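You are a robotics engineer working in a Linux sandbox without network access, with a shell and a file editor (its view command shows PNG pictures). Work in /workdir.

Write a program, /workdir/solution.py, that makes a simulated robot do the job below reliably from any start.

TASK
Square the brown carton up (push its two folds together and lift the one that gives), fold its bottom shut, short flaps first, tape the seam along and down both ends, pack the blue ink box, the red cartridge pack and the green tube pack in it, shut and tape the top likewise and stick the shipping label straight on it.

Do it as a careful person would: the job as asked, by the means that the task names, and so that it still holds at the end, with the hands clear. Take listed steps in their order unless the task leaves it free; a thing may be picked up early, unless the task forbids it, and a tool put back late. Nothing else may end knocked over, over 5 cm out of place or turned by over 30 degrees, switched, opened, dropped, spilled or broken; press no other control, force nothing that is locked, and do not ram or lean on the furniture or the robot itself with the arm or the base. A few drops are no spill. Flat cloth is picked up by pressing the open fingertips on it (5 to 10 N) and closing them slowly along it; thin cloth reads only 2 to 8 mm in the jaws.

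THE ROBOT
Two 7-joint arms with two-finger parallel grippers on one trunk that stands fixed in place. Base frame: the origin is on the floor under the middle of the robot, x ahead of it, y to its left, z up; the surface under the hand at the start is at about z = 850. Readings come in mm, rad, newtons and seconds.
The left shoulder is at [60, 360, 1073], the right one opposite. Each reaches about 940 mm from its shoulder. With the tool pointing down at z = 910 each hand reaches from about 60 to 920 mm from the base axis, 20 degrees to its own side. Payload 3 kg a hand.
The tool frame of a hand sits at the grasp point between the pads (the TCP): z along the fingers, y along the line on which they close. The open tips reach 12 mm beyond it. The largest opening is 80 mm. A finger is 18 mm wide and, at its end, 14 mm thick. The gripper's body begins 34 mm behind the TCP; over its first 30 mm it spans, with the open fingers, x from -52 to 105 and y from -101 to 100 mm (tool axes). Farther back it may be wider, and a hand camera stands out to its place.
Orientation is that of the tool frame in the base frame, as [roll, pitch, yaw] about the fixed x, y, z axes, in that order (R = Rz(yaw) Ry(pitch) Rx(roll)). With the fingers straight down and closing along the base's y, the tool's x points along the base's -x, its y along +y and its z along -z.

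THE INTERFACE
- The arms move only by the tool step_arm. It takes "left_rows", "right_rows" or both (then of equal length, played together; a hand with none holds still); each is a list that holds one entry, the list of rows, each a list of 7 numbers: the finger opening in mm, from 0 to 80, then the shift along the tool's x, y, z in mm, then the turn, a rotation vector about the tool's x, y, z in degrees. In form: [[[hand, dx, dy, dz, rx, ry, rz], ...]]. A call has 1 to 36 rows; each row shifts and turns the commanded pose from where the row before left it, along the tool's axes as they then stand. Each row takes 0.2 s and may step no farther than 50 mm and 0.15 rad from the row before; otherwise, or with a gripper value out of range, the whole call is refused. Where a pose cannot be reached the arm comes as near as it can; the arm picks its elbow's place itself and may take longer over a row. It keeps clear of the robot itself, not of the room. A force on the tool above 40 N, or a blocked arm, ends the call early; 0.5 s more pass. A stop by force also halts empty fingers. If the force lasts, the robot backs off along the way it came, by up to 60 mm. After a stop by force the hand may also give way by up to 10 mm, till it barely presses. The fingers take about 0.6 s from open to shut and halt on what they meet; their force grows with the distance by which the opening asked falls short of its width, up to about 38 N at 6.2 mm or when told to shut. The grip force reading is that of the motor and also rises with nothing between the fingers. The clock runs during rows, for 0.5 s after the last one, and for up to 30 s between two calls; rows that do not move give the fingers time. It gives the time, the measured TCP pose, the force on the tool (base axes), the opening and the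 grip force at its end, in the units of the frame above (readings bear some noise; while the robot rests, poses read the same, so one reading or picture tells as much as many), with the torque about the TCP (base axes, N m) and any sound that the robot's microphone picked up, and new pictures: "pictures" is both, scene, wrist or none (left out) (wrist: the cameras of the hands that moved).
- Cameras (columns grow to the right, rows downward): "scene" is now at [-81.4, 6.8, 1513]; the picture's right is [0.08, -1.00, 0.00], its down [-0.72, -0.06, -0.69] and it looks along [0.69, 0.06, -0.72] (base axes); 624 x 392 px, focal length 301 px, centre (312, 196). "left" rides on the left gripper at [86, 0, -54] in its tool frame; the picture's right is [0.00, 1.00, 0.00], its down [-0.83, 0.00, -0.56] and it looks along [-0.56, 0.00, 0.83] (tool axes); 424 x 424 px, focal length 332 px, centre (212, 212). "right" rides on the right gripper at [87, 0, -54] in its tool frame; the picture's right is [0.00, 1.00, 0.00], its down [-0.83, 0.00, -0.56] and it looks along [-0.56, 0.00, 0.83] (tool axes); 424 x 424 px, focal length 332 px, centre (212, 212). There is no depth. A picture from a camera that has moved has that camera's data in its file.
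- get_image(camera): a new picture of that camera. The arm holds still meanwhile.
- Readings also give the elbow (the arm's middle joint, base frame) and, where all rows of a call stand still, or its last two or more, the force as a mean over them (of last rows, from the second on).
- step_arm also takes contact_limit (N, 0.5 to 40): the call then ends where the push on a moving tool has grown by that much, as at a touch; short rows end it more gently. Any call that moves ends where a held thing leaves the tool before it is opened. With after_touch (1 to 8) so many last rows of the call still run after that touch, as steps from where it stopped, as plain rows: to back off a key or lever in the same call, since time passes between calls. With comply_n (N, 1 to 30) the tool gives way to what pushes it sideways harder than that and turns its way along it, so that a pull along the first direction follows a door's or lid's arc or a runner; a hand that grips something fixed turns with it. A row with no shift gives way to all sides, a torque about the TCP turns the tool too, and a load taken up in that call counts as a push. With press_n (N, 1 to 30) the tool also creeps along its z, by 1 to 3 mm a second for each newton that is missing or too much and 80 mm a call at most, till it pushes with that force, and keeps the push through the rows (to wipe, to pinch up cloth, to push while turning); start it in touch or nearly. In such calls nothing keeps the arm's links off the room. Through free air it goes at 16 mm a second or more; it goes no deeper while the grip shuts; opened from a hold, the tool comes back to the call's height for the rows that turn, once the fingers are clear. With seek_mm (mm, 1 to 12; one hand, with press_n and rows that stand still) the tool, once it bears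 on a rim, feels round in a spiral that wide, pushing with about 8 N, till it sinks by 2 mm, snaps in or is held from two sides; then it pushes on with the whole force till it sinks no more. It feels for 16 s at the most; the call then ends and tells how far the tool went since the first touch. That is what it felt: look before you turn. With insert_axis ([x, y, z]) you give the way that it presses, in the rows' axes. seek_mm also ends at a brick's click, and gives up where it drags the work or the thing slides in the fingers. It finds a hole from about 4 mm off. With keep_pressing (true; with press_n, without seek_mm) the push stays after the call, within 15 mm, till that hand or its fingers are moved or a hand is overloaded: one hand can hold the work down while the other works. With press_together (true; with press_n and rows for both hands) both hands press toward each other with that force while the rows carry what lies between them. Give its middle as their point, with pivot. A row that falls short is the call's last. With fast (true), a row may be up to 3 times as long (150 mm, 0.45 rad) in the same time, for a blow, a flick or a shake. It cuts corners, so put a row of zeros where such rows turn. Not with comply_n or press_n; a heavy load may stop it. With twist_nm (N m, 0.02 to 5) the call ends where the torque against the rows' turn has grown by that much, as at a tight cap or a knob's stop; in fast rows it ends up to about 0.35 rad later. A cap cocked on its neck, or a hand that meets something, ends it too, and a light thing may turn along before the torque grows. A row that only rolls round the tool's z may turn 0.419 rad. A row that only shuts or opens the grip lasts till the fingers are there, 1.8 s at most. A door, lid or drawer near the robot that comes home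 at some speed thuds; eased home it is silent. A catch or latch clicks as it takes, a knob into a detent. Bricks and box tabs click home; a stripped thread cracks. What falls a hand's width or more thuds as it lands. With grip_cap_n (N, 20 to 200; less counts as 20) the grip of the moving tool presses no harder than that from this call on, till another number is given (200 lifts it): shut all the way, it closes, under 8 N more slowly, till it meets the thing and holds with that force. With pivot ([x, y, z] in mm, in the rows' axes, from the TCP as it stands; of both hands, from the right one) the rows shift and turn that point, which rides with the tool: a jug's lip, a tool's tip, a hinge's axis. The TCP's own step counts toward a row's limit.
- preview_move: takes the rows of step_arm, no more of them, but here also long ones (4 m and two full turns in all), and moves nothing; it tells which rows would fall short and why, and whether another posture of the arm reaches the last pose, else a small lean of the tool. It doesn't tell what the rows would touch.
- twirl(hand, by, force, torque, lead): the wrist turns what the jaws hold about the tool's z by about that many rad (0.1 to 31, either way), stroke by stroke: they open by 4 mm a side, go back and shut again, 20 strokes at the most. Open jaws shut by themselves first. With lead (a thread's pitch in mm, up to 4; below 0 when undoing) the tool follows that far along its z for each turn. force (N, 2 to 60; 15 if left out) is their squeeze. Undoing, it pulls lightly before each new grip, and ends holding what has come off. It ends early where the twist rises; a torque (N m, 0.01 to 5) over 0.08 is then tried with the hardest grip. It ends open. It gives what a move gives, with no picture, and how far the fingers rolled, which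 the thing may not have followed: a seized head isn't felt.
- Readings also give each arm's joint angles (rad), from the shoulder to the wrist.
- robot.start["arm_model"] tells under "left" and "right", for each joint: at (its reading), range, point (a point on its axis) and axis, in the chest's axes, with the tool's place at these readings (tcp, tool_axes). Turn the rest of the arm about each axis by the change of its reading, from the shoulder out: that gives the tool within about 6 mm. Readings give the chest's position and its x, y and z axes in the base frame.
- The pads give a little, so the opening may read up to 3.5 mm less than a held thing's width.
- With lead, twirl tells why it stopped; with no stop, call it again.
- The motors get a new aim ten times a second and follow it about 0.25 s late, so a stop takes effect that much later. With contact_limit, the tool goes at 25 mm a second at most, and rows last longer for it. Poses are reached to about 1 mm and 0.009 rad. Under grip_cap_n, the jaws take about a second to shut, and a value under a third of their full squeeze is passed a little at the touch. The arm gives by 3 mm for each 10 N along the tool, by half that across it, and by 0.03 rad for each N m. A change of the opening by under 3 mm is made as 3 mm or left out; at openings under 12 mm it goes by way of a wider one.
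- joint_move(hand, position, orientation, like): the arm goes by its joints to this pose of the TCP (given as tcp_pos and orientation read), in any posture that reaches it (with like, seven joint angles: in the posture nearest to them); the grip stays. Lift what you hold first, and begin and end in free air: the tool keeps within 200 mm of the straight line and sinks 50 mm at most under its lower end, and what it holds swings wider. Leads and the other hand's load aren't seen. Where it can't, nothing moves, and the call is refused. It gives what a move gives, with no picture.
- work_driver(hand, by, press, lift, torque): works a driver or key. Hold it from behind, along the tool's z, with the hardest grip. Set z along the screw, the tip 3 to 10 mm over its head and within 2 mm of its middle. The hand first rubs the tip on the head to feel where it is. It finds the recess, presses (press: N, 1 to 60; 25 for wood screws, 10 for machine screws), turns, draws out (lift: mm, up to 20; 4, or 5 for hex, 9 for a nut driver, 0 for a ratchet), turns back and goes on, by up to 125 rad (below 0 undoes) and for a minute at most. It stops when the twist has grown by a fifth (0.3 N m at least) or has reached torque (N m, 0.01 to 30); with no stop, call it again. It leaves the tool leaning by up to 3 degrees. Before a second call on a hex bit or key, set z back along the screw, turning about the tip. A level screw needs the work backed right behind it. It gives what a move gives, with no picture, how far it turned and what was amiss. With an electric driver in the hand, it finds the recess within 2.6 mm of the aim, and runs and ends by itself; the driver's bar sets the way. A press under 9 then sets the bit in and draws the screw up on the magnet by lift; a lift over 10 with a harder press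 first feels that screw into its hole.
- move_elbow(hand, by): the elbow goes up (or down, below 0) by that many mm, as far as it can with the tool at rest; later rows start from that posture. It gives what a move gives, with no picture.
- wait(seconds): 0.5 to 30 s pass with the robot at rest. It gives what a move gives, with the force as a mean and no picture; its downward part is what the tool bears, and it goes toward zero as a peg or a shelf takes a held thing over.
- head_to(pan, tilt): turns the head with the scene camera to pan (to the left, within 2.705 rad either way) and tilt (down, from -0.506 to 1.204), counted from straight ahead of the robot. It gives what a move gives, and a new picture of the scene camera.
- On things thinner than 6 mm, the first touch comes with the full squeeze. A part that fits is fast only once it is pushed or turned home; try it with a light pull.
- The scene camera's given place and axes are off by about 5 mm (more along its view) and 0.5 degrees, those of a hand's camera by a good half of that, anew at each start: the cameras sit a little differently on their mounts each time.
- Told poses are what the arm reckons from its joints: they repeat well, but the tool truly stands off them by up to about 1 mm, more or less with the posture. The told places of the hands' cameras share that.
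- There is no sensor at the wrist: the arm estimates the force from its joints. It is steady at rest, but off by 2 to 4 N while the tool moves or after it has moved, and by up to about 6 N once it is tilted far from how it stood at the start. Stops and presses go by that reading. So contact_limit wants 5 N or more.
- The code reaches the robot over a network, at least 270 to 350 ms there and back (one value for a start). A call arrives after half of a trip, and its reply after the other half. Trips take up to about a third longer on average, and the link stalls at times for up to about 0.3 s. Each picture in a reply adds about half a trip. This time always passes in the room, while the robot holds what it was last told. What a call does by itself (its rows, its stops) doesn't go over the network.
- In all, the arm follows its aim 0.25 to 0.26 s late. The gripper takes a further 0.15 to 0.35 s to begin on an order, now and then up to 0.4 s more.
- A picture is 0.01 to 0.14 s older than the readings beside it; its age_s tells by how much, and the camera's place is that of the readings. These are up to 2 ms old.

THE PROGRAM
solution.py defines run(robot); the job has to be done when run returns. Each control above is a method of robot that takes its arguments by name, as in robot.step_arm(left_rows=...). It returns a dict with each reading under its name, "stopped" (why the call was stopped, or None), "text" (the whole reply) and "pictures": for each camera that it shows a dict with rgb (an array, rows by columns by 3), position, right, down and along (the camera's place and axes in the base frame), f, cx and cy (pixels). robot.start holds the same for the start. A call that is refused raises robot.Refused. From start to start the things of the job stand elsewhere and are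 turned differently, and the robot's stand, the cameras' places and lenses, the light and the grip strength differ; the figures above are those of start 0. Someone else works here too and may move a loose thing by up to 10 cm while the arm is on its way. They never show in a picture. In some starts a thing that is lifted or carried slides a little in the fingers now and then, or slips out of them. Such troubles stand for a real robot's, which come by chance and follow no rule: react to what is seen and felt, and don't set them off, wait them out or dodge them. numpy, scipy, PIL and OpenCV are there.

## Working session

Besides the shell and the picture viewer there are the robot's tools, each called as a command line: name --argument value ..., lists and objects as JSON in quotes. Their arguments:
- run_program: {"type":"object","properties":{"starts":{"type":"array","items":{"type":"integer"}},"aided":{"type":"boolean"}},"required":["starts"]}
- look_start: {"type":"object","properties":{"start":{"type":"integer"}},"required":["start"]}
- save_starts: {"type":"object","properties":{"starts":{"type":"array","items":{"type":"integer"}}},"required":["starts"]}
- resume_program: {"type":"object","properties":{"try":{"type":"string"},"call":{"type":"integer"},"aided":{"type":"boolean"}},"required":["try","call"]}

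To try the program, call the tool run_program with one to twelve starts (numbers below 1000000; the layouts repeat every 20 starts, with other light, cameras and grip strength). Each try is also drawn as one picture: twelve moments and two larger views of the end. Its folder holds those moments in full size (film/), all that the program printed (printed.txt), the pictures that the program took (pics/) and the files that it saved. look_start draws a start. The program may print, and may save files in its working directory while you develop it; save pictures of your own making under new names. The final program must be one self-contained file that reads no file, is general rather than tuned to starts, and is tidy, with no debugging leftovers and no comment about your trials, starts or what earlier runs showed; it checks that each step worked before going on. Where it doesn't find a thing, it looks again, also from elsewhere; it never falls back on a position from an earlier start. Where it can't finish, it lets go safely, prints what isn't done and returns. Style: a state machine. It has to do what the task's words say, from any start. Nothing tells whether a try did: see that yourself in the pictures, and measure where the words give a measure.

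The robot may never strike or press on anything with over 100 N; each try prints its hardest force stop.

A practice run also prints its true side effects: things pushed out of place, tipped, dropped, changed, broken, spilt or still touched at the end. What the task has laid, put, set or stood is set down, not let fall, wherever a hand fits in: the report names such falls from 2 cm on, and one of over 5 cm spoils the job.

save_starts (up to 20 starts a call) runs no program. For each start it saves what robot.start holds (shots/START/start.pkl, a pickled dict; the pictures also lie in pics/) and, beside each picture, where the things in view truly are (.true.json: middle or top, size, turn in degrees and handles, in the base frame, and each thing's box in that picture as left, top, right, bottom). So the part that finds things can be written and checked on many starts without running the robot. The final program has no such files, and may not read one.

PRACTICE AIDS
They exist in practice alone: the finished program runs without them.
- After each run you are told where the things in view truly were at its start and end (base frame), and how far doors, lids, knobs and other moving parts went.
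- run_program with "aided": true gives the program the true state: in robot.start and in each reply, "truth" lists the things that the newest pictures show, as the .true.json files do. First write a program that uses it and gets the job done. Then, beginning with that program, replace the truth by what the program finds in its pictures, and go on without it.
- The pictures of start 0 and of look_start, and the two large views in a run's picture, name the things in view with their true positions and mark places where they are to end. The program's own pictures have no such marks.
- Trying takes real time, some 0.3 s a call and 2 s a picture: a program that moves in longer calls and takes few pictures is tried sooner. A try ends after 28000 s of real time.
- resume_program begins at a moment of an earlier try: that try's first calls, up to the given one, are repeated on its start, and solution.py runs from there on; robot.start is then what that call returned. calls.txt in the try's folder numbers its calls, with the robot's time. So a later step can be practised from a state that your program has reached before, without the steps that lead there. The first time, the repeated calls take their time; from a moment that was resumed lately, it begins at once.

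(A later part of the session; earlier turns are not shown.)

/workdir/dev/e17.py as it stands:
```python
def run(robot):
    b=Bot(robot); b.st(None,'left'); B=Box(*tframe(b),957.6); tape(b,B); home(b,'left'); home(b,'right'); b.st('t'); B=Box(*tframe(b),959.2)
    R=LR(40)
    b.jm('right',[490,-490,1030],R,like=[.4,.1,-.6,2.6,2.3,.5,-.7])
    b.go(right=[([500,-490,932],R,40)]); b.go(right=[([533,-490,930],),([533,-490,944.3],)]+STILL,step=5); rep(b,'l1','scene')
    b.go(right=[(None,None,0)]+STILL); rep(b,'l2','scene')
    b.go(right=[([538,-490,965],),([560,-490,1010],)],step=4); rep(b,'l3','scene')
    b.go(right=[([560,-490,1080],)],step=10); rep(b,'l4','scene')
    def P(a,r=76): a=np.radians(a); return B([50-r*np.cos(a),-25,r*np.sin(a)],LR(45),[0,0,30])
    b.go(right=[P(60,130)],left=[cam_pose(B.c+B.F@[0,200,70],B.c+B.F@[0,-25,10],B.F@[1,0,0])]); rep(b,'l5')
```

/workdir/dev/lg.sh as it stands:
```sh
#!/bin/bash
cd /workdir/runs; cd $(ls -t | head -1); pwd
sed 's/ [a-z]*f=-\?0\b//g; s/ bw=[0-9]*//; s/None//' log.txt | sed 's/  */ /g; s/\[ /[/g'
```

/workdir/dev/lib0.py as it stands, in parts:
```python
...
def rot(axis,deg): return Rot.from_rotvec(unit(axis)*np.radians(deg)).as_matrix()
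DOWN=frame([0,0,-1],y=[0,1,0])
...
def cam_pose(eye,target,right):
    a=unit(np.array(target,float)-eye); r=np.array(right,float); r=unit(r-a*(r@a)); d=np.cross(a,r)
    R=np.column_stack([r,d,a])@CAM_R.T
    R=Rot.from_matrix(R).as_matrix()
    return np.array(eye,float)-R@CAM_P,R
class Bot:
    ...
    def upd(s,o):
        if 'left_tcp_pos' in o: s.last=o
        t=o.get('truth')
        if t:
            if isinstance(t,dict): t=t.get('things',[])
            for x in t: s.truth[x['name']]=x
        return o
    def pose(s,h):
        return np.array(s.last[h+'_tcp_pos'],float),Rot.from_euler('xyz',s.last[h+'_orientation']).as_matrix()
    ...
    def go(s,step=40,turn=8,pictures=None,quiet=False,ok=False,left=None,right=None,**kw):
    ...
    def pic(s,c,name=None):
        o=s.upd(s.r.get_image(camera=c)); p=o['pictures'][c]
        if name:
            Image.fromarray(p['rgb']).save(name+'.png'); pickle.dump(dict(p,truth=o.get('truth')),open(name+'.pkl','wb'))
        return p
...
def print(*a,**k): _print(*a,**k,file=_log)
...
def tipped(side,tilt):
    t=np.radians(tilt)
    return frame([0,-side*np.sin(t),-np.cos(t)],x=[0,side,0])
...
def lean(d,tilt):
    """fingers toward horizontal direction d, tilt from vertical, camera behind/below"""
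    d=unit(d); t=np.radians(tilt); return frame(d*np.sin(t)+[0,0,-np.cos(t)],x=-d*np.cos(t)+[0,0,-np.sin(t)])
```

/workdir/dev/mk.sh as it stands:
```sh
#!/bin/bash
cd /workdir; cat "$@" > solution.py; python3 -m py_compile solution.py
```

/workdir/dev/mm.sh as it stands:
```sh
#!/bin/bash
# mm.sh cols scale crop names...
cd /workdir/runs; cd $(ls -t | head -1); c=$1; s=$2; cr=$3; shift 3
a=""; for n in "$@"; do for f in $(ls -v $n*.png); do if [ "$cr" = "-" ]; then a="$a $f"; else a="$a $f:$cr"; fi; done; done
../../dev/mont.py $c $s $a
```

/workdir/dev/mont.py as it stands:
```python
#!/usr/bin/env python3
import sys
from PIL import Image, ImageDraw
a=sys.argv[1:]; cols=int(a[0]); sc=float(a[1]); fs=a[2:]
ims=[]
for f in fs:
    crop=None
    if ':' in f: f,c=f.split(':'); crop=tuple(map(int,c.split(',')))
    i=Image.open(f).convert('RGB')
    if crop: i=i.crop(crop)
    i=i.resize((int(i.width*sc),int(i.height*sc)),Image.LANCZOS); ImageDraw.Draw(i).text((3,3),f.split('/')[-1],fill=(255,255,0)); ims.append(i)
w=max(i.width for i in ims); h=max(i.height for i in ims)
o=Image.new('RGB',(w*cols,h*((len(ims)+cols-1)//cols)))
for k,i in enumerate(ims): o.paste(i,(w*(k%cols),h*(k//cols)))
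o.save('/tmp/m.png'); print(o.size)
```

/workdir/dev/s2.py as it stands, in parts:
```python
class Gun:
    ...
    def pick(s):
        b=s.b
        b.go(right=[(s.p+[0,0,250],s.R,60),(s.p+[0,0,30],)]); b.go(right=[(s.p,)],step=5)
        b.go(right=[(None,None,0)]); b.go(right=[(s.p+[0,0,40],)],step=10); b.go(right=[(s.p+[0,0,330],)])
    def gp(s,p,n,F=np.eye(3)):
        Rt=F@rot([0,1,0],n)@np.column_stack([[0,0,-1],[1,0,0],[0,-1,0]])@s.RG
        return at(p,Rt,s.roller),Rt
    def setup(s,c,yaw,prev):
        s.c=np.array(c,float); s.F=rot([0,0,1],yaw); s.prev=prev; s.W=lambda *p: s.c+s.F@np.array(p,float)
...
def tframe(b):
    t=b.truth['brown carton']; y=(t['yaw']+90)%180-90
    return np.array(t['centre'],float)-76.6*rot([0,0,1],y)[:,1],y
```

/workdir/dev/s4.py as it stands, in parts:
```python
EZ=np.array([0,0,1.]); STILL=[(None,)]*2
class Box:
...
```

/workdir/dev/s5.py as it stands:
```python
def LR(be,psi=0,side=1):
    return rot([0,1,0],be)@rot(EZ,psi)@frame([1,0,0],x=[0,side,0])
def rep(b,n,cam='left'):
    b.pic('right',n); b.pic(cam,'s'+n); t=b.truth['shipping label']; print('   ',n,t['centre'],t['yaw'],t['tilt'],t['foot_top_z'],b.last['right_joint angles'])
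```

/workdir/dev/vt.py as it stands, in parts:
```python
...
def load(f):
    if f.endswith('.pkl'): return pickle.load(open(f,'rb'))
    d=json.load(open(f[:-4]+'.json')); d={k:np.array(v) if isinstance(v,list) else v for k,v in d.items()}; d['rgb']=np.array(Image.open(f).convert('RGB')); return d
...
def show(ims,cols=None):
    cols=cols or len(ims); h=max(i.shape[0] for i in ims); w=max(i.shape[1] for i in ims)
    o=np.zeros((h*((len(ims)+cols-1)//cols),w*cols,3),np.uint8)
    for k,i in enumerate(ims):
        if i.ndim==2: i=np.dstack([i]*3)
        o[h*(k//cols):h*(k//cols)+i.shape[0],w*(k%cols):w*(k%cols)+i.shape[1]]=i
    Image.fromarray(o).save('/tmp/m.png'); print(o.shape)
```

View /tmp/m.png

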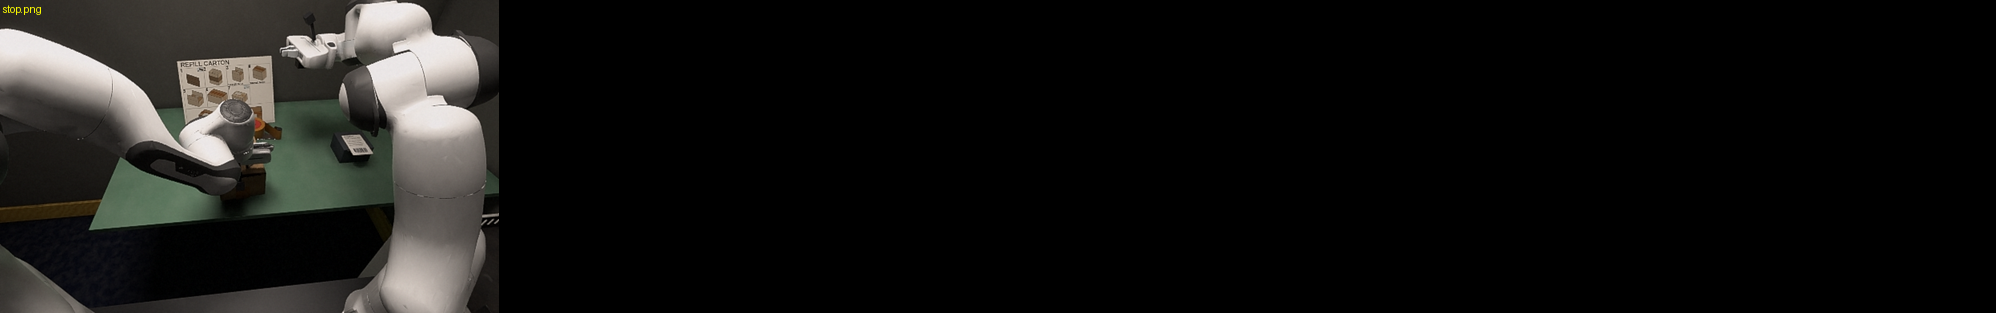

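```bash
cd /workdir && python3 - <<'E'
import json,glob,numpy as np
np.set_printoptions(precision=0,suppress=True)
for s in range(20):
    T={}
    for f in glob.glob(f'shots/{s}/pics/*.true.json'):
        for t in json.load(open(f))['things']: T[t['name']]=t
    g=T.get('red tape gun'); f=T.get('label feeder'); l=T.get('carton leaflet'); c=T['brown carton']
    o=f"{s} C{c['centre'][:2]} {c['yaw']} "
    if l: o+=f"leaf {l['centre'][:2]} {l['yaw']} "
    if g: o+=f"gun {g['handles'][0][:2]} {g['yaw']} "
    if g and f:
        a=np.radians(g['yaw']); G=np.array([[np.cos(a),np.sin(a)],[-np.sin(a),np.cos(a)]])
        o+=f"feed {f['centre'][:2]} {f['yaw']} in gun {G@(np.array(f['centre'][:2])-g['handles'][0][:2])} {f['yaw']+90-g['yaw']}"
    print(o.replace('.0',''))
E
cat > dev/e18.py <<'E'
def run(robot):
    b=Bot(robot); b.st(None,'left'); B=Box(*tframe(b),957.6)
    g=Gun(b); g.p[2]+=8; g.roller[2]+=8; g.pick(); g.setup(B.c+[0,0,1.6],B.yaw,[145,60,5])
    def rep(n):
        b.pic('right',n); t=b.truth['red tape gun']; p,R=b.pose('right'); print(n,R.T@(t['handles'][0]-p),R.T@(t['centre']-p),b.last['right_finger_gap'],b.last['right_gripper_force'],b.last['right_wrist_torque'])
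    for i in range(6):
        b.go(right=[(g.p+[0,0,330],g.R)]+STILL,quiet=True); rep('u%d'%i)
        b.go(right=[g.gp(g.W(100,-170,90),0,g.F)]+STILL,quiet=True); rep('v%d'%i)
E
dev/mk.sh dev/lib0.py dev/s2.py dev/s4.py dev/e18.py
```

```text
0 C[608, 75] -49 gun [797, -256] 54 feed [933, -365] -16 in gun [  -8. -174.] 20
1 C[550, 25] -90 leaf [919, -20] -90 gun [480, -384] 10 
2 C[566, 8] -81 gun [571, -371] 10 feed [630, -513] -90 in gun [  33. -150.] -10
3 C[550, 25] -90 leaf [919, -20] -90 gun [480, -384] 10 feed [601, -490] -90 in gun [ 101. -125.] -10
4 C[562, 28] -38 gun [858, -229] 68 
5 C[561, 35] -77 gun [463, -374] 17 Traceback (most recent call last):
  File "<stdin>", line 7, in <module>
KeyError: 'brown carton'
```

resume_program --try "027_start3" --call 169 --aided true

```text
start 3: the program ran to its end; ended at 461 s after 30 calls; force stops 0; side effects: ord carton back top is still touched; ord carton front top is still touched; ord gun is still touched; picture: runs/030_start3/film.png
truly, at the start (base frame, mm): brown carton middle [550.0, 25.0, 852.0], turned -90.0 degrees; blue ink box middle [702.0, 375.0, 872.0], turned -84.0 degrees; brown carton inside top [503.0, 25.0, 928.0], turned -90.0 degrees; red cartridge pack middle [567.0, 374.0, 867.0], turned -171.0 degrees; green tube pack middle [716.0, 210.0, 863.0], turned -143.0 degrees; shipping label middle [575.0, -490.0, 925.0], turned -90.0 degrees; brown carton back top flap middle [641.0, -125.0, 861.0], turned to 0.0 degrees (shut 90.0, open 0.0); brown carton back wall middle [550.0, -125.0, 861.0], turned to 178.0 degrees (shut 90.0, open 0.0); red tape gun middle [569.0, -351.0, 879.0], turned 10.0 degrees; brown carton back bottom flap middle [459.0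, -125.0, 861.0], turned to 0.0 degrees (shut 90.0, open 0.0); brown carton front top flap middle [641.0, 25.0, 852.0], turned to 0.0 degrees (shut 90.0, open 0.0); brown carton left top flap middle [637.0, 60.0, 858.0], turned to 0.0 degrees (shut 90.0, open 0.0); carton leaflet middle [919.0, -20.0, 983.0], turned -90.0 degrees; brown carton left wall middle [550.0, 60.0, 858.0], turned to 2.0 degrees (shut 90.0, open 0.0); brown carton front bottom flap middle [459.0, 25.0, 852.0], turned to 0.0 degrees (shut 90.0, open 0.0); label feeder middle [601.0, -490.0, 887.0], turned -90.0 degrees
truly, at the end (base frame, mm): brown carton middle [527.0, 50.0, 905.0], turned 5.0 degrees; shipping label middle [575.0, -490.0, 925.0], turned -90.0 degrees; brown carton left top flap middle [460.0, -32.0, 954.0], turned to 89.6 degrees (shut 90.0, open 0.0); brown carton left wall middle [422.0, -35.0, 905.0], turned to 90.0 degrees (shut 90.0, open 0.0); red tape gun middle [699.0, -178.0, 1191.0], turned 93.0 degrees; brown carton front top flap middle [530.0, 12.0, 959.0], turned to 87.9 degrees (shut 90.0, open 0.0); brown carton back top flap middle [537.0, -65.0, 959.0], turned to 88.5 degrees (shut 90.0, open 0.0); brown carton back wall middle [540.0, -103.0, 905.0], turned to 90.0 degrees (shut 90.0, open 0.0); carton leaflet middle [919.0, -20.0, 983.0], turned -90.0 degrees
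truly, parts that move: brown carton back top flap turns from 90 (shut) to 0 (open) degrees: 0 at the start, 0 to 88.9 on the way, 88.5 at the end; brown carton back wall turns from 90 (shut) to 0 (open) degrees: 178 at the start, 90 to 178 on the way, 90 at the end; brown carton back bottom flap turns from 90 (shut) to 0 (open) degrees: 0 at the start, 0 to 0 on the way, 0 at the end; brown carton front top flap turns from 90 (shut) to 0 (open) degrees: 0 at the start, 0 to 88.4 on the way, 87.9 at the end; brown carton left top flap turns from 90 (shut) to 0 (open) degrees: 0 at the start, 0 to 89.6 on the way, 89.6 at the end; brown carton left wall turns from 90 (shut) to 0 (open) degrees: 2 at the start, 2 to 90 on the way, 90 at the end; brown carton front bottom flap turns from 90 (shut) to 0 (open) degrees: 0 at the start, 0 to 0 on the way, 0 at the end; brown carton right wall turns from 90 (shut) to 0 (open) degrees: 90 at the start, 90 to 90 on the way, 90 at the end
```

```bash
cd /workdir && dev/lg.sh
```

```text
/workdir/runs/030_start3
 C[527, 50, 905] yaw5.0 tilt90 ltf=90 lw=90 ftf=87 btf=88 rw=90 
t394 r [519. -376.3 923.1] F[-0.7 -0.5 -1.9] g60.0 
t396 r [518.7 -377. 891.8] F[1.6 0.2 -0.7] g60.0 
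t398 r [518.4 -377.1 892.2] F[-1.4 0.2 3.1] g21.9 
t400 r [518.1 -376.5 932.4] F[1.6 0.7 -7.9] g21.9 
t402 r [518.5 -377.3 1222.1] F[0. -0.8 -7.4] g21.9 
u0 [41. 0.2 14. ] [-53.4 17.1 14.2] 21.9 41.7 [-0.21, 0.39, -0.01]
v0 [41.1 0.6 12.3] [-52.9 18.6 12.8] 21.9 40.6 [0.26, 0.4, 0.03]
u1 [40.9 -0.5 13.7] [-52.5 16.5 13.3] 21.9 40.7 [0.01, 0.55, 0.0]
v1 [40.5 1.4 12.7] [-53.6 17.1 13.1] 21.9 41.1 [0.15, 0.42, -0.11]
u2 [40.7 0.4 13.5] [-53.7 17.2 13.1] 21.9 40.8 [-0.04, 0.24, -0.08]
v2 [41. 0.6 12.6] [-52. 17.6 13.1] 21.9 41.2 [0.36, 0.36, -0.1]
u3 [40.8 0.1 10.1] [-52.6 17.2 17.4] 21.9 41.3 [-0.19, 0.54, 0.07]
v3 [41.7 -0.1 9.6] [-52.2 18.3 18.1] 21.9 41.4 [0.29, 0.36, 0.04]
u4 [41.3 -0.5 10.2] [-52.1 16.5 17.7] 21.9 40.8 [-0.13, 0.37, -0.01]
v4 [40.5 0.4 9.1] [-52.6 17.9 17.6] 21.9 41.4 [0.25, 0.33, -0.07]
u5 [40.1 0.5 10. ] [-53.2 16.7 17.6] 21.9 40.3 [-0.19, 0.57, 0.06]
v5 [40.8 0.9 10.1] [-52.3 18.4 18.3] 21.9 40.5 [0.29, 0.49, -0.1]
```

```bash
cd /workdir
python3 - <<'E'
import pickle
print([t for t in pickle.load(open('/workdir/runs/029_start3/stop.pkl','rb'))['truth'] if 'gun' in t['name']])
E
cat runs/029_start3/printed.txt | head; dev/mk.sh dev/lib0.py dev/s2.py dev/s4.py dev/s5.py dev/e17.py
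```

```text
[{'name': 'red tape gun', 'centre': [770.0, -74.0, 879.0], 'size': [307.0, 125.0, 58.0], 'yaw': -85.0, 'tilt': 0, 'foot_top_z': [850.0, 908.0], 'handles': [[745.0, 17.0, 879.0]]}]
Traceback (most recent call last):
  File "solution.py", line 210, in run
    b=Bot(robot); b.st(None,'left'); B=Box(*tframe(b),957.6); tape(b,B); home(b,'left'); home(b,'right'); b.st('t'); B=Box(*tframe(b),959.2)
                                                              ~~~~^^^^^
  File "solution.py", line 197, in tape
    b.go(right=[g.gp(g.W(100,-170,90),0,g.F)])
```

resume_program --try "027_start3" --call 169 --aided true

```text
start 3: the program ran to its end; ended at 510 s after 48 calls; force stops 0; side effects: ord label is still touched; picture: runs/031_start3/film.png
truly, at the start (base frame, mm): brown carton middle [550.0, 25.0, 852.0], turned -90.0 degrees; blue ink box middle [702.0, 375.0, 872.0], turned -84.0 degrees; brown carton inside top [503.0, 25.0, 928.0], turned -90.0 degrees; red cartridge pack middle [567.0, 374.0, 867.0], turned -171.0 degrees; green tube pack middle [716.0, 210.0, 863.0], turned -143.0 degrees; shipping label middle [575.0, -490.0, 925.0], turned -90.0 degrees; brown carton back top flap middle [641.0, -125.0, 861.0], turned to 0.0 degrees (shut 90.0, open 0.0); brown carton back wall middle [550.0, -125.0, 861.0], turned to 178.0 degrees (shut 90.0, open 0.0); red tape gun middle [569.0, -351.0, 879.0], turned 10.0 degrees; brown carton back bottom flap middle [459.0, -125.0, 861.0], turned to 0.0 degrees (shut 90.0, open 0.0); brown carton front top flap middle [641.0, 25.0, 852.0], turned to 0.0 degrees (shut 90.0, open 0.0); brown carton left top flap middle [637.0, 60.0, 858.0], turned to 0.0 degrees (shut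 90.0, open 0.0); carton leaflet middle [919.0, -20.0, 983.0], turned -90.0 degrees; brown carton left wall middle [550.0, 60.0, 858.0], turned to 2.0 degrees (shut 90.0, open 0.0); brown carton front bottom flap middle [459.0, 25.0, 852.0], turned to 0.0 degrees (shut 90.0, open 0.0); label feeder middle [601.0, -490.0, 887.0], turned -90.0 degrees
truly, at the end (base frame, mm): brown carton middle [527.0, 50.0, 905.0], turned 5.0 degrees; shipping label middle [527.0, -51.0, 1054.0], turned -85.0 degrees; brown carton front top flap middle [530.0, 12.0, 958.0], turned to 90.0 degrees (shut 90.0, open 0.0); brown carton back top flap middle [537.0, -65.0, 958.0], turned to 89.9 degrees (shut 90.0, open 0.0); brown carton right top flap middle [607.0, -20.0, 954.0], turned to 89.7 degrees (shut 90.0, open 0.0); brown carton left wall middle [422.0, -36.0, 905.0], turned to 90.0 degrees (shut 90.0, open 0.0); brown carton right wall middle [645.0, -17.0, 905.0], turned to 90.0 degrees (shut 90.0, open 0.0); red tape gun middle [575.0, -350.0, 879.0], turned 10.0 degrees; carton leaflet middle [919.0, -20.0, 983.0], turned -90.0 degrees
truly, parts that move: brown carton back top flap turns from 90 (shut) to 0 (open) degrees: 0 at the start, 0 to 90 on the way, 89.9 at the end; brown carton back wall turns from 90 (shut) to 0 (open) degrees: 178 at the start, 90 to 178 on the way, 90 at the end; brown carton back bottom flap turns from 90 (shut) to 0 (open) degrees: 0 at the start, 0 to 0 on the way, 0 at the end; brown carton front top flap turns from 90 (shut) to 0 (open) degrees: 0 at the start, 0 to 90 on the way, 90 at the end; brown carton left top flap turns from 90 (shut) to 0 (open) degrees: 0 at the start, 0 to 89.7 on the way, 89.7 at the end; brown carton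 left wall turns from 90 (shut) to 0 (open) degrees: 2 at the start, 2 to 90 on the way, 90 at the end; brown carton front bottom flap turns from 90 (shut) to 0 (open) degrees: 0 at the start, 0 to 0 on the way, 0 at the end; brown carton right wall turns from 90 (shut) to 0 (open) degrees: 90 at the start, 90 to 90 on the way, 90 at the end
```

```bash
cd /workdir && dev/lg.sh; dev/mm.sh 4 .8 - t l sl5 stop
```

```text
/workdir/runs/031_start3
 C[527, 50, 905] yaw5.0 tilt90 ltf=90 lw=90 ftf=87 btf=88 rw=90 
t394 r [519. -376.3 923.1] F[-0.7 -0.5 -1.9] g60.0 
t396 r [518.7 -377. 891.8] F[1.6 0.2 -0.7] g60.0 
t398 r [518.4 -377.1 892.2] F[-1.4 0.2 3.1] g21.9 
t400 r [518.1 -376.5 932.4] F[1.6 0.7 -7.9] g21.9 
t402 r [518.5 -377.3 1222.1] F[0. -0.8 -7.4] g21.9 
t406 r [681.7 -198.2 1244.2] F[1.7 0.9 -6.9] g21.9 
roller (140, 60, 5) [140.8 -0.5 60.2] F [4.9 -0.9 -6.7] L [0.3 1.1 8.8]
roller (138, -55, 16) [138. 1. -54.5] F [3.9 -1.2 -7. ] L [0.2 1.1 8.9]
 TEXT heard: rip, snap, rip
roller (117, -55, 16) [123.6 1.1 -56.2] F [8.3 1.3 -5.2] L [0. 1. 8.7]
 TEXT heard: snap, rip, rip
roller (117, 0, 12) [121.5 0.4 0. ] F [7.4 -0.2 -5.1] L [-0.7 1.1 8.6]
 TEXT heard: rip
roller (110, 9, 5) [113.7 -0.2 9.4] F [5.1 -1. -4.7] L [-0.9 1.7 8.8]
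 TEXT heard: rip, rip, rip
roller (10, 10, 5) [9.4 1.6 11.8] F [3.5 0.3 1.3] L [0. 0.4 6.6]
t433 l [518.8 38.1 973.2] F[-2.9 0.3 19.6] g79.8 
 TEXT heard: rip, rip, rip
roller (-40, 10, -20) [-38.4 1. 11.5] F [2.9 -1.9 1. ] L [-2.5 0.4 19.2]
 TEXT heard: rip, rip, rip
roller (-105, 10, -45) [-103.5 1.3 11.6] F [2. -0.4 -1.5] L [-2.6 0.4 19.3]
roller (-118, 8, -48) [-118.6 1.2 6. ] F [1.7 -1.9 -6.7] L [-3.1 0.1 20. ]
roller (-122, 0, -48) [-124.2 2.1 0.6] F [-2.1 -0.9 -2. ] L [-2.6 0.6 19.5]
 TEXT heard: rip
roller (-119, -10, -48) [-125.1 2. -14.8] F [-2.4 -1.6 -5.5] L [-2.1 1.2 19.5]
 TEXT heard: rip, snap, rip
roller (-119, -55, -48) [-124.9 2. -59.1] F [-2.7 0.4 -5.6] L [-2. -0.1 19.5]
 TEXT heard: snap
roller (-119, -55, -42) [-125.7 1.7 -59.1] F [-1.8 -2.2 -7.5] L [-2.1 0.7 19.7]
roller (-119, -55, -38) [-127. 2. -58.1] F [-4. -1.5 -5.5] L [-1.3 -0.6 18.8]
roller (-145, -55, -38) [-145.7 1. -55. ] F [3.5 -0.1 -7.1] L [-1.8 0.6 19.7]
roller (-150, 60, -15) [-148.7 2. 60.1] F [2.2 -1. -6.6] L [-2. -0.1 19.2]
t472 r [518.2 -376.6 891.3] F[0.3 0. -0.6] g60.0 
jm left [450.2 250.3 1180.4] [0.318, -0.49, -0.033, 2.281, -0.019, 1.349, 0.295] 
jm right [449.8 -299.8 1180.4] [0.073, -0.524, 0.063, 2.307, 0.033, 1.356, 0.126] 
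 t C[527, 50, 905] yaw5.0 tilt90 btf=90 ftf=90 ltf=90 lw=90 rw=90 
jm right [490.1 -490.3 1030.2] [-0.059, -0.356, -0.11, 2.67, 1.984, 0.103, -0.55] 
t488 r [499.9 -489.6 931.9] F[-1.2 3.2 -3.7] g39.9 
t492 r [532.6 -489.5 944.5] F[-0.1 2.4 -4.5] g39.9 
 l1 [575.0, -490.0, 928.0] -90.0 0 [925.0, 931.0] [-0.227, -0.026, 0.0, 2.517, 2.417, 0.269, -1.014]
t495 r [533.1 -489.6 944.9] F[0.9 2.3 -2.1] g0.3 
 l2 [575.0, -490.0, 944.0] -90.0 31 [925.0, 962.0] [-0.229, -0.026, 0.0, 2.517, 2.417, 0.271, -1.014]
t501 r [560.1 -489.4 1009.8] F[-0.3 3. -3.3] g0.3 
 l3 [591.0, -490.0, 972.0] -90.0 51 [929.0, 1015.0] [-0.166, -0.103, 0.009, 2.456, 2.093, 0.145, -0.63]
t504 r [560.2 -488.9 1079.5] F[0.3 2. -4.3] g0.3 
 l4 [592.0, -489.0, 1041.0] -90.0 51 [999.0, 1084.0] [-0.108, -0.258, -0.01, 2.527, 1.536, 0.094, -0.047]
t509 l [524.4 71.7 1044.6] F[0.2 0. -3.6] g79.8 | r [498.3 -54.1 1093.5] F[0.7 1.9 -4. ] g0.3 
 l5 [527.0, -51.0, 1054.0] -85.0 55 [1009.0, 1100.0] [-0.614, -0.792, 1.326, 2.503, 0.888, 0.309, 1.58]
(1996, 678)ls: cannot access 'stop*.png': No such file or directory
```

View /tmp/m.png

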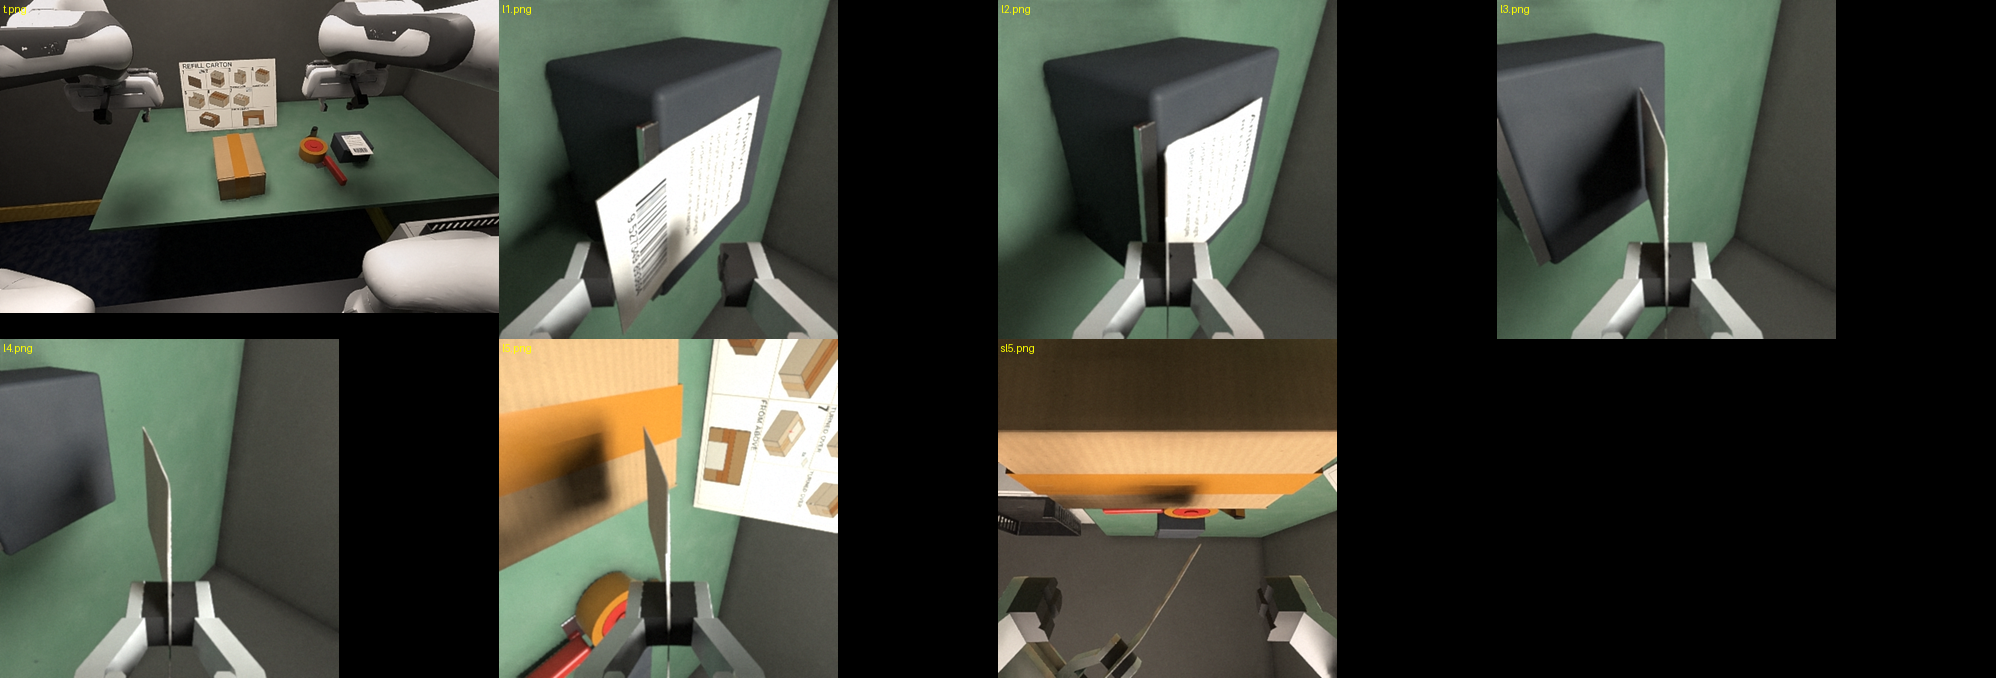

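```bash
cd /workdir && sed -n '176,182p;194,202p;215,218p' runs/031_start3/calls.txt | tr '\n' ';'
cat > dev/e18.py <<'E'
def run(robot):
    b=Bot(robot); b.st(); B=Box(*tframe(b),959.2); W=lambda *p: B.c+B.F@np.array(p,float)
    b.go(left=[cam_pose(W(200,60,160),W(113,0,-30),[0,-1,0])]); b.go(left=[cam_pose(W(205,40,50),W(113,0,-30),[0,-1,0])]+STILL,ok=True); b.pic('left','far')
    b.go(left=[([500,250,1200],DOWN)])
    b.go(left=[cam_pose(W(-230,20,60),W(-113,0,-30),[0,1,0])]+STILL,ok=True); b.pic('left','near')
E
dev/mk.sh dev/lib0.py dev/s2.py dev/s4.py dev/e18.py
```

```text
176 406.4 s step_arm;177 409.4 s step_arm;178 412.7 s step_arm;179 414.5 s step_arm;180 418.0 s step_arm;181 420.3 s step_arm;182 425.3 s step_arm;194 462.2 s step_arm;195 469.4 s step_arm;196 472.2 s step_arm;197 474.6 s step_arm;198 477.9 s joint_move;199 482.7 s joint_move;200 483.0 s get_image;201 486.9 s joint_move;202 488.5 s step_arm;215 509.0 s step_arm;216 509.4 s get_image;217 509.9 s get_image;
```

resume_program --try "031_start3" --call 200 --aided true

```text
start 3: the program ran to its end; ended at 501 s after 7 calls; force stops 0; side effects: none; picture: runs/032_start3/film.png
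truly, at the start (base frame, mm): brown carton middle [550.0, 25.0, 852.0], turned -90.0 degrees; blue ink box middle [702.0, 375.0, 872.0], turned -84.0 degrees; brown carton inside top [503.0, 25.0, 928.0], turned -90.0 degrees; red cartridge pack middle [567.0, 374.0, 867.0], turned -171.0 degrees; green tube pack middle [716.0, 210.0, 863.0], turned -143.0 degrees; shipping label middle [575.0, -490.0, 925.0], turned -90.0 degrees; brown carton back top flap middle [641.0, -125.0, 861.0], turned to 0.0 degrees (shut 90.0, open 0.0); brown carton back wall middle [550.0, -125.0, 861.0], turned to 178.0 degrees (shut 90.0, open 0.0); red tape gun middle [569.0, -351.0, 879.0], turned 10.0 degrees; brown carton back bottom flap middle [459.0, -125.0, 861.0], turned to 0.0 degrees (shut 90.0, open 0.0); brown carton front top flap middle [641.0, 25.0, 852.0], turned to 0.0 degrees (shut 90.0, open 0.0); brown carton left top flap middle [637.0, 60.0, 858.0], turned to 0.0 degrees (shut 90.0, open 0.0); carton leaflet middle [919.0, -20.0, 983.0], turned -90.0 degrees; brown carton left wall middle [550.0, 60.0, 858.0], turned to 2.0 degrees (shut 90.0, open 0.0); brown carton front bottom flap middle [459.0, 25.0, 852.0], turned to 0.0 degrees (shut 90.0, open 0.0); label feeder middle [601.0, -490.0, 887.0], turned -90.0 degrees
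truly, at the end (base frame, mm): brown carton middle [516.0, 50.0, 905.0], turned 7.0 degrees; shipping label middle [575.0, -490.0, 925.0], turned -90.0 degrees; brown carton left top flap middle [453.0, -36.0, 954.0], turned to 89.7 degrees (shut 90.0, open 0.0); brown carton left wall middle [415.0, -41.0, 905.0], turned to 90.0 degrees (shut 90.0, open 0.0); brown carton front top flap middle [521.0, 12.0, 958.0], turned to 90.0 degrees (shut 90.0, open 0.0); brown carton back top flap middle [531.0, -65.0, 958.0], turned to 89.9 degrees (shut 90.0, open 0.0); brown carton back wall middle [535.0, -103.0, 905.0], turned to 90.0 degrees (shut 90.0, open 0.0); red tape gun middle [569.0, -352.0, 879.0], turned 10.0 degrees; label feeder middle [601.0, -490.0, 887.0], turned -90.0 degrees
truly, parts that move: brown carton back top flap turns from 90 (shut) to 0 (open) degrees: 0 at the start, 0 to 90 on the way, 89.9 at the end; brown carton back wall turns from 90 (shut) to 0 (open) degrees: 178 at the start, 90 to 178 on the way, 90 at the end; brown carton back bottom flap turns from 90 (shut) to 0 (open) degrees: 0 at the start, 0 to 0 on the way, 0 at the end; brown carton front top flap turns from 90 (shut) to 0 (open) degrees: 0 at the start, 0 to 90 on the way, 90 at the end; brown carton left top flap turns from 90 (shut) to 0 (open) degrees: 0 at the start, 0 to 89.7 on the way, 89.7 at the end; brown carton left wall turns from 90 (shut) to 0 (open) degrees: 2 at the start, 2 to 90 on the way, 90 at the end; brown carton front bottom flap turns from 90 (shut) to 0 (open) degrees: 0 at the start, 0 to 0 on the way, 0 at the end; brown carton right wall turns from 90 (shut) to 0 (open) degrees: 90 at the start, 90 to 90 on the way, 90 at the end
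```

```bash
cd /workdir && dev/lg.sh; cd dev; python3 -c "
from vt import *
g=lambda f:(255*(load(f)['rgb']/255.)**.5).astype(np.uint8)
show([g('../runs/032_start3/far.pkl'),g('../runs/032_start3/near.pkl')])"
```

```text
/workdir/runs/032_start3
 C[527, 50, 905] yaw5.0 tilt90 ftf=90 btf=90 ltf=90 lw=90 rw=90 
t489 l [655.2 22.7 1052.6] F[0.3 1. -0.4] g79.8 
t491 l [643.9 -0.7 984.5] F[1.7 2.4 7.2] g79.8 
t497 l [500.2 250.4 1199.6] F[0.5 -0.9 0.2] g79.8 
t500 l [401.6 -31.2 994.2] F[-0.5 1.3 -1. ] g79.8 
(424, 848, 3)
```

View /tmp/m.png

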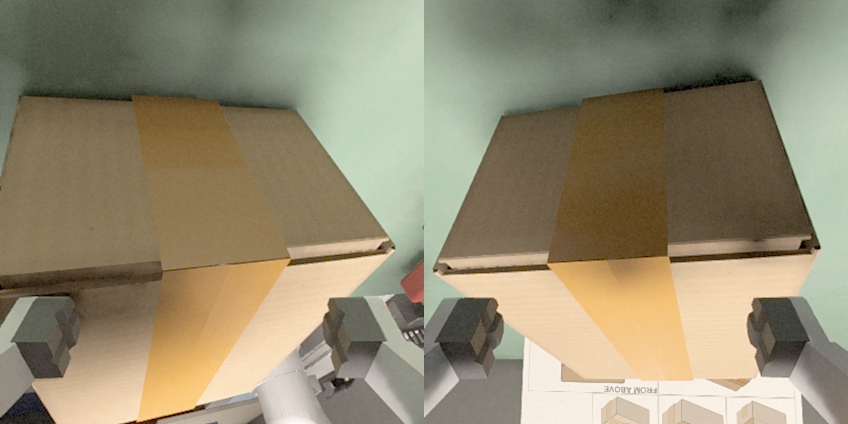

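```bash
cd /workdir
cat > dev/e18.py <<'E'
def run(robot):
    b=Bot(robot); b.grip['right']=0; b.st(None,'left'); B=Box(*tframe(b),959.2)
    def P(a,r=75,dz=0): a=np.radians(a); return B([50-r*np.cos(a),-25,r*np.sin(a)+dz],LR(45),[0,0,30])
    b.go(right=[P(59,85)]); b.go(right=[P(59)]+STILL,step=3); rep(b,'l0')
    b.go(right=[P(a) for a in(52,45,38,30)]+STILL,step=4); rep(b,'l1')
    b.go(right=[P(a) for a in(22,15,8)]+STILL,step=4); rep(b,'l2')
    b.go(right=[P(2)]+STILL,step=3); rep(b,'l3')
    p,R=b.cmd['right']; n=R[:,1]*np.sign(R[2,1])
    b.go(right=[(p+8*n,R,16)]+STILL*2,step=3); rep(b,'l4')
    b.go(right=[(p+5*n-12*R[:,2],)]+STILL,step=3); rep(b,'l5')
    b.go(right=[(p+2*n-30*R[:,2],)]+STILL,step=3); rep(b,'l6')
    b.go(right=[(p+2*n-60*R[:,2],)]+STILL,step=6); rep(b,'l7')
E
dev/mk.sh dev/lib0.py dev/s2.py dev/s4.py dev/s5.py dev/e18.py
```

```text
(no output)
```

resume_program --try "031_start3" --call 217 --aided true

```text
start 3: the program ran to its end; ended at 542 s after 26 calls; force stops 0; side effects: none; picture: runs/033_start3/film.png
truly, at the start (base frame, mm): brown carton middle [550.0, 25.0, 852.0], turned -90.0 degrees; blue ink box middle [702.0, 375.0, 872.0], turned -84.0 degrees; brown carton inside top [503.0, 25.0, 928.0], turned -90.0 degrees; red cartridge pack middle [567.0, 374.0, 867.0], turned -171.0 degrees; green tube pack middle [716.0, 210.0, 863.0], turned -143.0 degrees; shipping label middle [575.0, -490.0, 925.0], turned -90.0 degrees; brown carton back top flap middle [641.0, -125.0, 861.0], turned to 0.0 degrees (shut 90.0, open 0.0); brown carton back wall middle [550.0, -125.0, 861.0], turned to 178.0 degrees (shut 90.0, open 0.0); red tape gun middle [569.0, -351.0, 879.0], turned 10.0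 degrees; brown carton back bottom flap middle [459.0, -125.0, 861.0], turned to 0.0 degrees (shut 90.0, open 0.0); brown carton front top flap middle [641.0, 25.0, 852.0], turned to 0.0 degrees (shut 90.0, open 0.0); brown carton left top flap middle [637.0, 60.0, 858.0], turned to 0.0 degrees (shut 90.0, open 0.0); carton leaflet middle [919.0, -20.0, 983.0], turned -90.0 degrees; brown carton left wall middle [550.0, 60.0, 858.0], turned to 2.0 degrees (shut 90.0, open 0.0); brown carton front bottom flap middle [459.0, 25.0, 852.0], turned to 0.0 degrees (shut 90.0, open 0.0); label feeder middle [601.0, -490.0, 887.0], turned -90.0 degrees
truly, at the end (base frame, mm): brown carton middle [527.0, 50.0, 905.0], turned 5.0 degrees; shipping label middle [531.0, -52.0, 960.0], turned -85.0 degrees; brown carton left top flap middle [460.0, -32.0, 954.0], turned to 89.7 degrees (shut 90.0, open 0.0); brown carton front top flap middle [530.0, 12.0, 958.0], turned to 89.9 degrees (shut 90.0, open 0.0); brown carton back top flap middle [536.0, -65.0, 958.0], turned to 89.8 degrees (shut 90.0, open 0.0); brown carton left wall middle [422.0, -36.0, 905.0], turned to 90.0 degrees (shut 90.0, open 0.0); brown carton back wall middle [540.0, -103.0, 905.0], turned to 90.0 degrees (shut 90.0, open 0.0); brown carton right wall middle [645.0, -17.0, 905.0], turned to 90.0 degrees (shut 90.0, open 0.0); red tape gun middle [569.0, -352.0, 879.0], turned 10.0 degrees; carton leaflet middle [919.0, -20.0, 983.0], turned -90.0 degrees
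truly, parts that move: brown carton back top flap turns from 90 (shut) to 0 (open) degrees: 0 at the start, 0 to 89.9 on the way, 89.8 at the end; brown carton back wall turns from 90 (shut) to 0 (open) degrees: 178 at the start, 90 to 178 on the way, 90 at the end; brown carton back bottom flap turns from 90 (shut) to 0 (open) degrees: 0 at the start, 0 to 0 on the way, 0 at the end; brown carton front top flap turns from 90 (shut) to 0 (open) degrees: 0 at the start, 0 to 90 on the way, 89.9 at the end; brown carton left top flap turns from 90 (shut) to 0 (open) degrees: 0 at the start, 0 to 89.7 on the way, 89.7 at the end; brown carton left wall turns from 90 (shut) to 0 (open) degrees: 2 at the start, 2 to 90 on the way, 90 at the end; brown carton front bottom flap turns from 90 (shut) to 0 (open) degrees: 0 at the start, 0 to 0 on the way, 0 at the end; brown carton right top flap turns from 90 (shut) to 0 (open) degrees: 89.7 at the start, 89.7 to 89.7 on the way, 89.7 at the end
```

```bash
cd /workdir && dev/lg.sh; dev/mm.sh 4 .8 - sl l7 stop
```

```text
/workdir/runs/033_start3
 C[527, 50, 905] yaw5.0 tilt90 ftf=90 btf=90 ltf=90 lw=90 rw=90 
t512 r [521.2 -52.4 1053.4] F[-0.2 1.4 -3.5] g0.3 
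t514 r [526.1 -52.3 1045.6] F[1.2 2.7 -3.4] g0.3 
 l0 [555.0, -50.0, 1007.0] -85.0 55 [961.0, 1052.0] [-0.826, -0.674, 1.559, 2.463, 0.916, 0.138, 1.55]
t518 r [500.1 -54.1 1018.5] F[1.6 3.1 -4.1] g0.3 
 l1 [541.0, -51.0, 992.0] -85.0 35 [960.0, 1025.0] [-0.782, -0.654, 1.606, 2.536, 0.963, 0.059, 1.559]
t523 r [490.3 -55.4 991.8] F[0.7 2.2 -4.3] g0.3 
 l2 [536.0, -52.0, 979.0] -85.0 13 [960.0, 998.0] [-0.843, -0.602, 1.719, 2.56, 0.99, -0.04, 1.553]
t526 r [490.3 -55.2 983.9] F[0.4 2.2 -4.1] g0.3 
 l3 [536.0, -52.0, 975.0] -85.0 4 [960.0, 990.0] [-0.88, -0.583, 1.765, 2.56, 0.993, -0.073, 1.55]
t529 r [496. -54.5 990. ] F[-1. 1.8 -2.4] g16.5 
 l4 [537.0, -51.0, 975.0] -85.0 7 [960.0, 991.0] [-0.878, -0.592, 1.745, 2.546, 0.984, -0.051, 1.548]
t533 r [485.7 -55.2 995.3] F[0.4 1.5 -3.6] g16.5 
 l5 [534.0, -52.0, 975.0] -85.0 17 [960.0, 991.0] [-0.801, -0.62, 1.686, 2.571, 0.995, -0.021, 1.56]
t537 r [470.5 -56.6 1006.7] F[1.6 2.7 -3.1] g16.5 
 l6 [531.0, -52.0, 960.0] -85.0 0 [960.0, 961.0] [-0.682, -0.672, 1.588, 2.608, 1.002, 0.038, 1.58]
t540 r [449.3 -58.6 1028.2] F[1.9 2.7 -2.7] g16.5 
 l7 [531.0, -52.0, 960.0] -85.0 0 [960.0, 961.0] [-0.524, -0.773, 1.45, 2.653, 0.997, 0.15, 1.618]
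(1356, 1017)ls: cannot access 'stop*.png': No such file or directory
```

View /tmp/m.png

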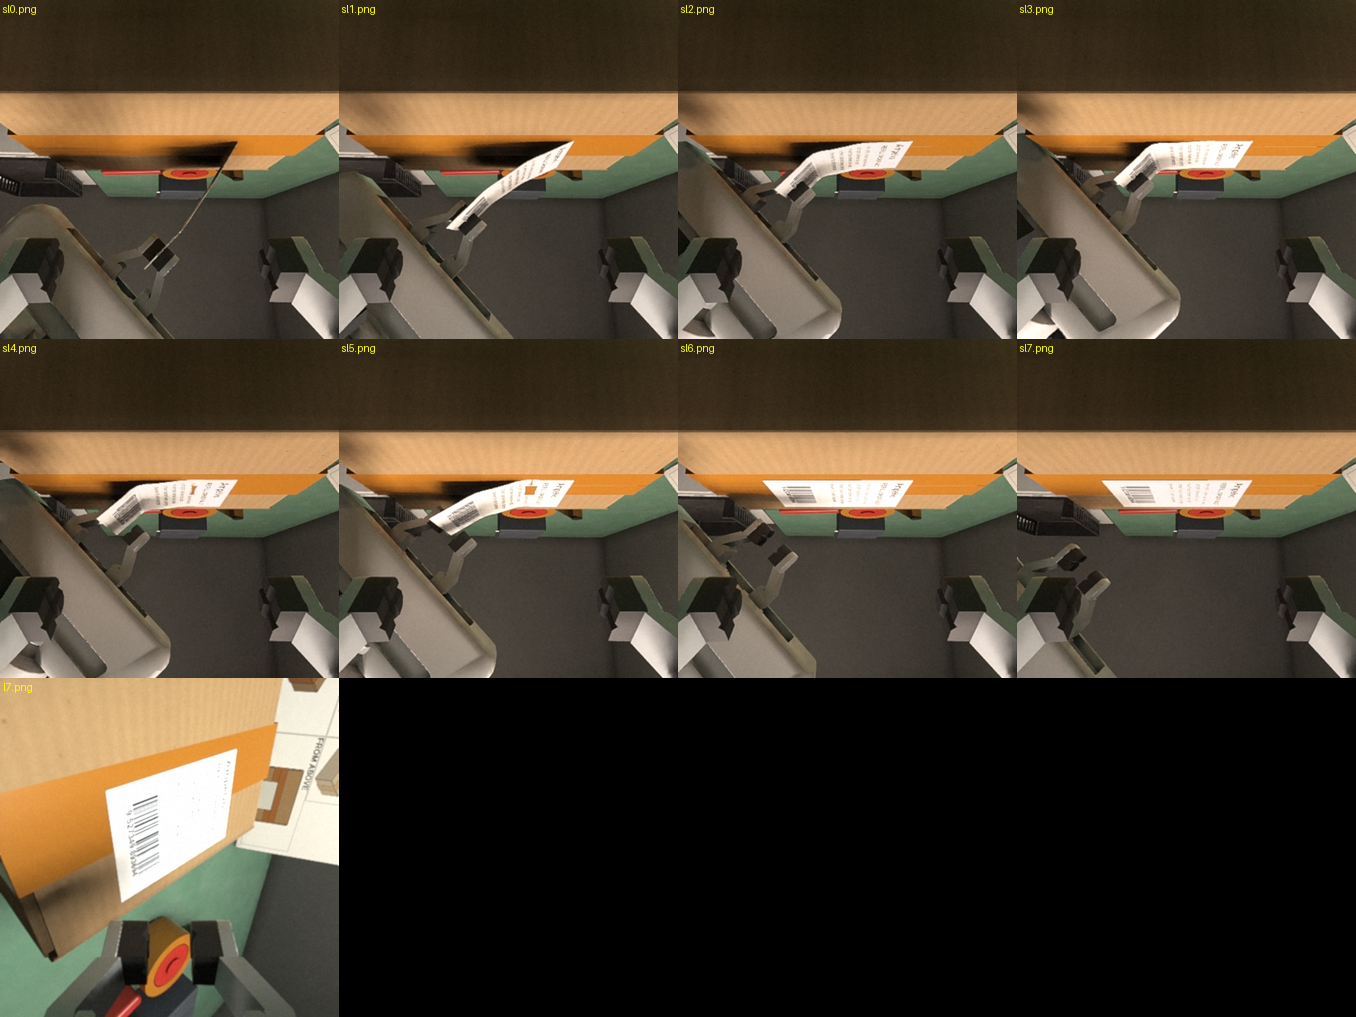

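```bash
cd /workdir
cp dev/e18.py dev/e18_label.py
cat > dev/e19.py <<'E'
def run(robot):
    b=Bot(robot)
    park=lambda: b.go(left=[([420,430,1200],DOWN,80)]+STILL,right=[([420,-430,1200],DOWN,80)]+STILL,quiet=True)
    park(); b.upd(robot.head_to(pan=0,tilt=.8)); b.pic('scene','scene'); T=b.truth
    t=T['brown carton']; yaw=t['yaw']+90; B=Box(np.array(t['centre'])-75*rot(EZ,yaw)[:,1],yaw,850)
    b.go(left=[B([-27,200,110],tipped(1,4))]+STILL,right=[B([-27,-200,110],tipped(-1,6))]+STILL,ok=True); b.pic('left','flatl'); b.pic('right','flatr'); print(b.last['left_joint angles'],b.last['right_joint angles'])
    g=T['red tape gun']; G=Box(g['handles'][0],g['yaw'],879)
    f=T['label feeder']; L=Box(T['shipping label']['centre'],f['yaw']+90,925)
    az=np.degrees(np.arctan2(L.c[1]+360,L.c[0]-60)); V=Box(L.c,az,925)
    rs=[G([30,0,110],DOWN),V([-40,0,130],DOWN),([420,-430,1200],DOWN)]
    for name,r,rn in zip(('blue ink box','red cartridge pack','green tube pack'),rs,('gun','label','parkr')):
        t=T[name]; c=np.array(t['centre']); c[2]=850+t['size'][2]-2
        az=np.degrees(np.arctan2(c[1]-360,c[0]-60))+135; yaw=az+(t['yaw']-az+90)%180-90; u=rot(EZ,yaw)[:,0]
        b.go(left=[(b.cmd['left'][0]+[0,0,80],),(c+11*u+[0,0,100],lean(-u,-23))]+STILL,right=[(b.cmd['right'][0]+[0,0,80],),r]+STILL,ok=True); print(b.last['left_joint angles'],b.last['right_joint angles'])
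        b.pic('left',name.split()[0]); b.pic('right',rn)
    json.dump(T,open('truth.json','w')); park(); b.pic('left','parkl'); robot.head_to(pan=0,tilt=-.4)
E
dev/mk.sh dev/lib0.py dev/s2.py dev/s4.py dev/e19.py
```

```text
(no output)
```

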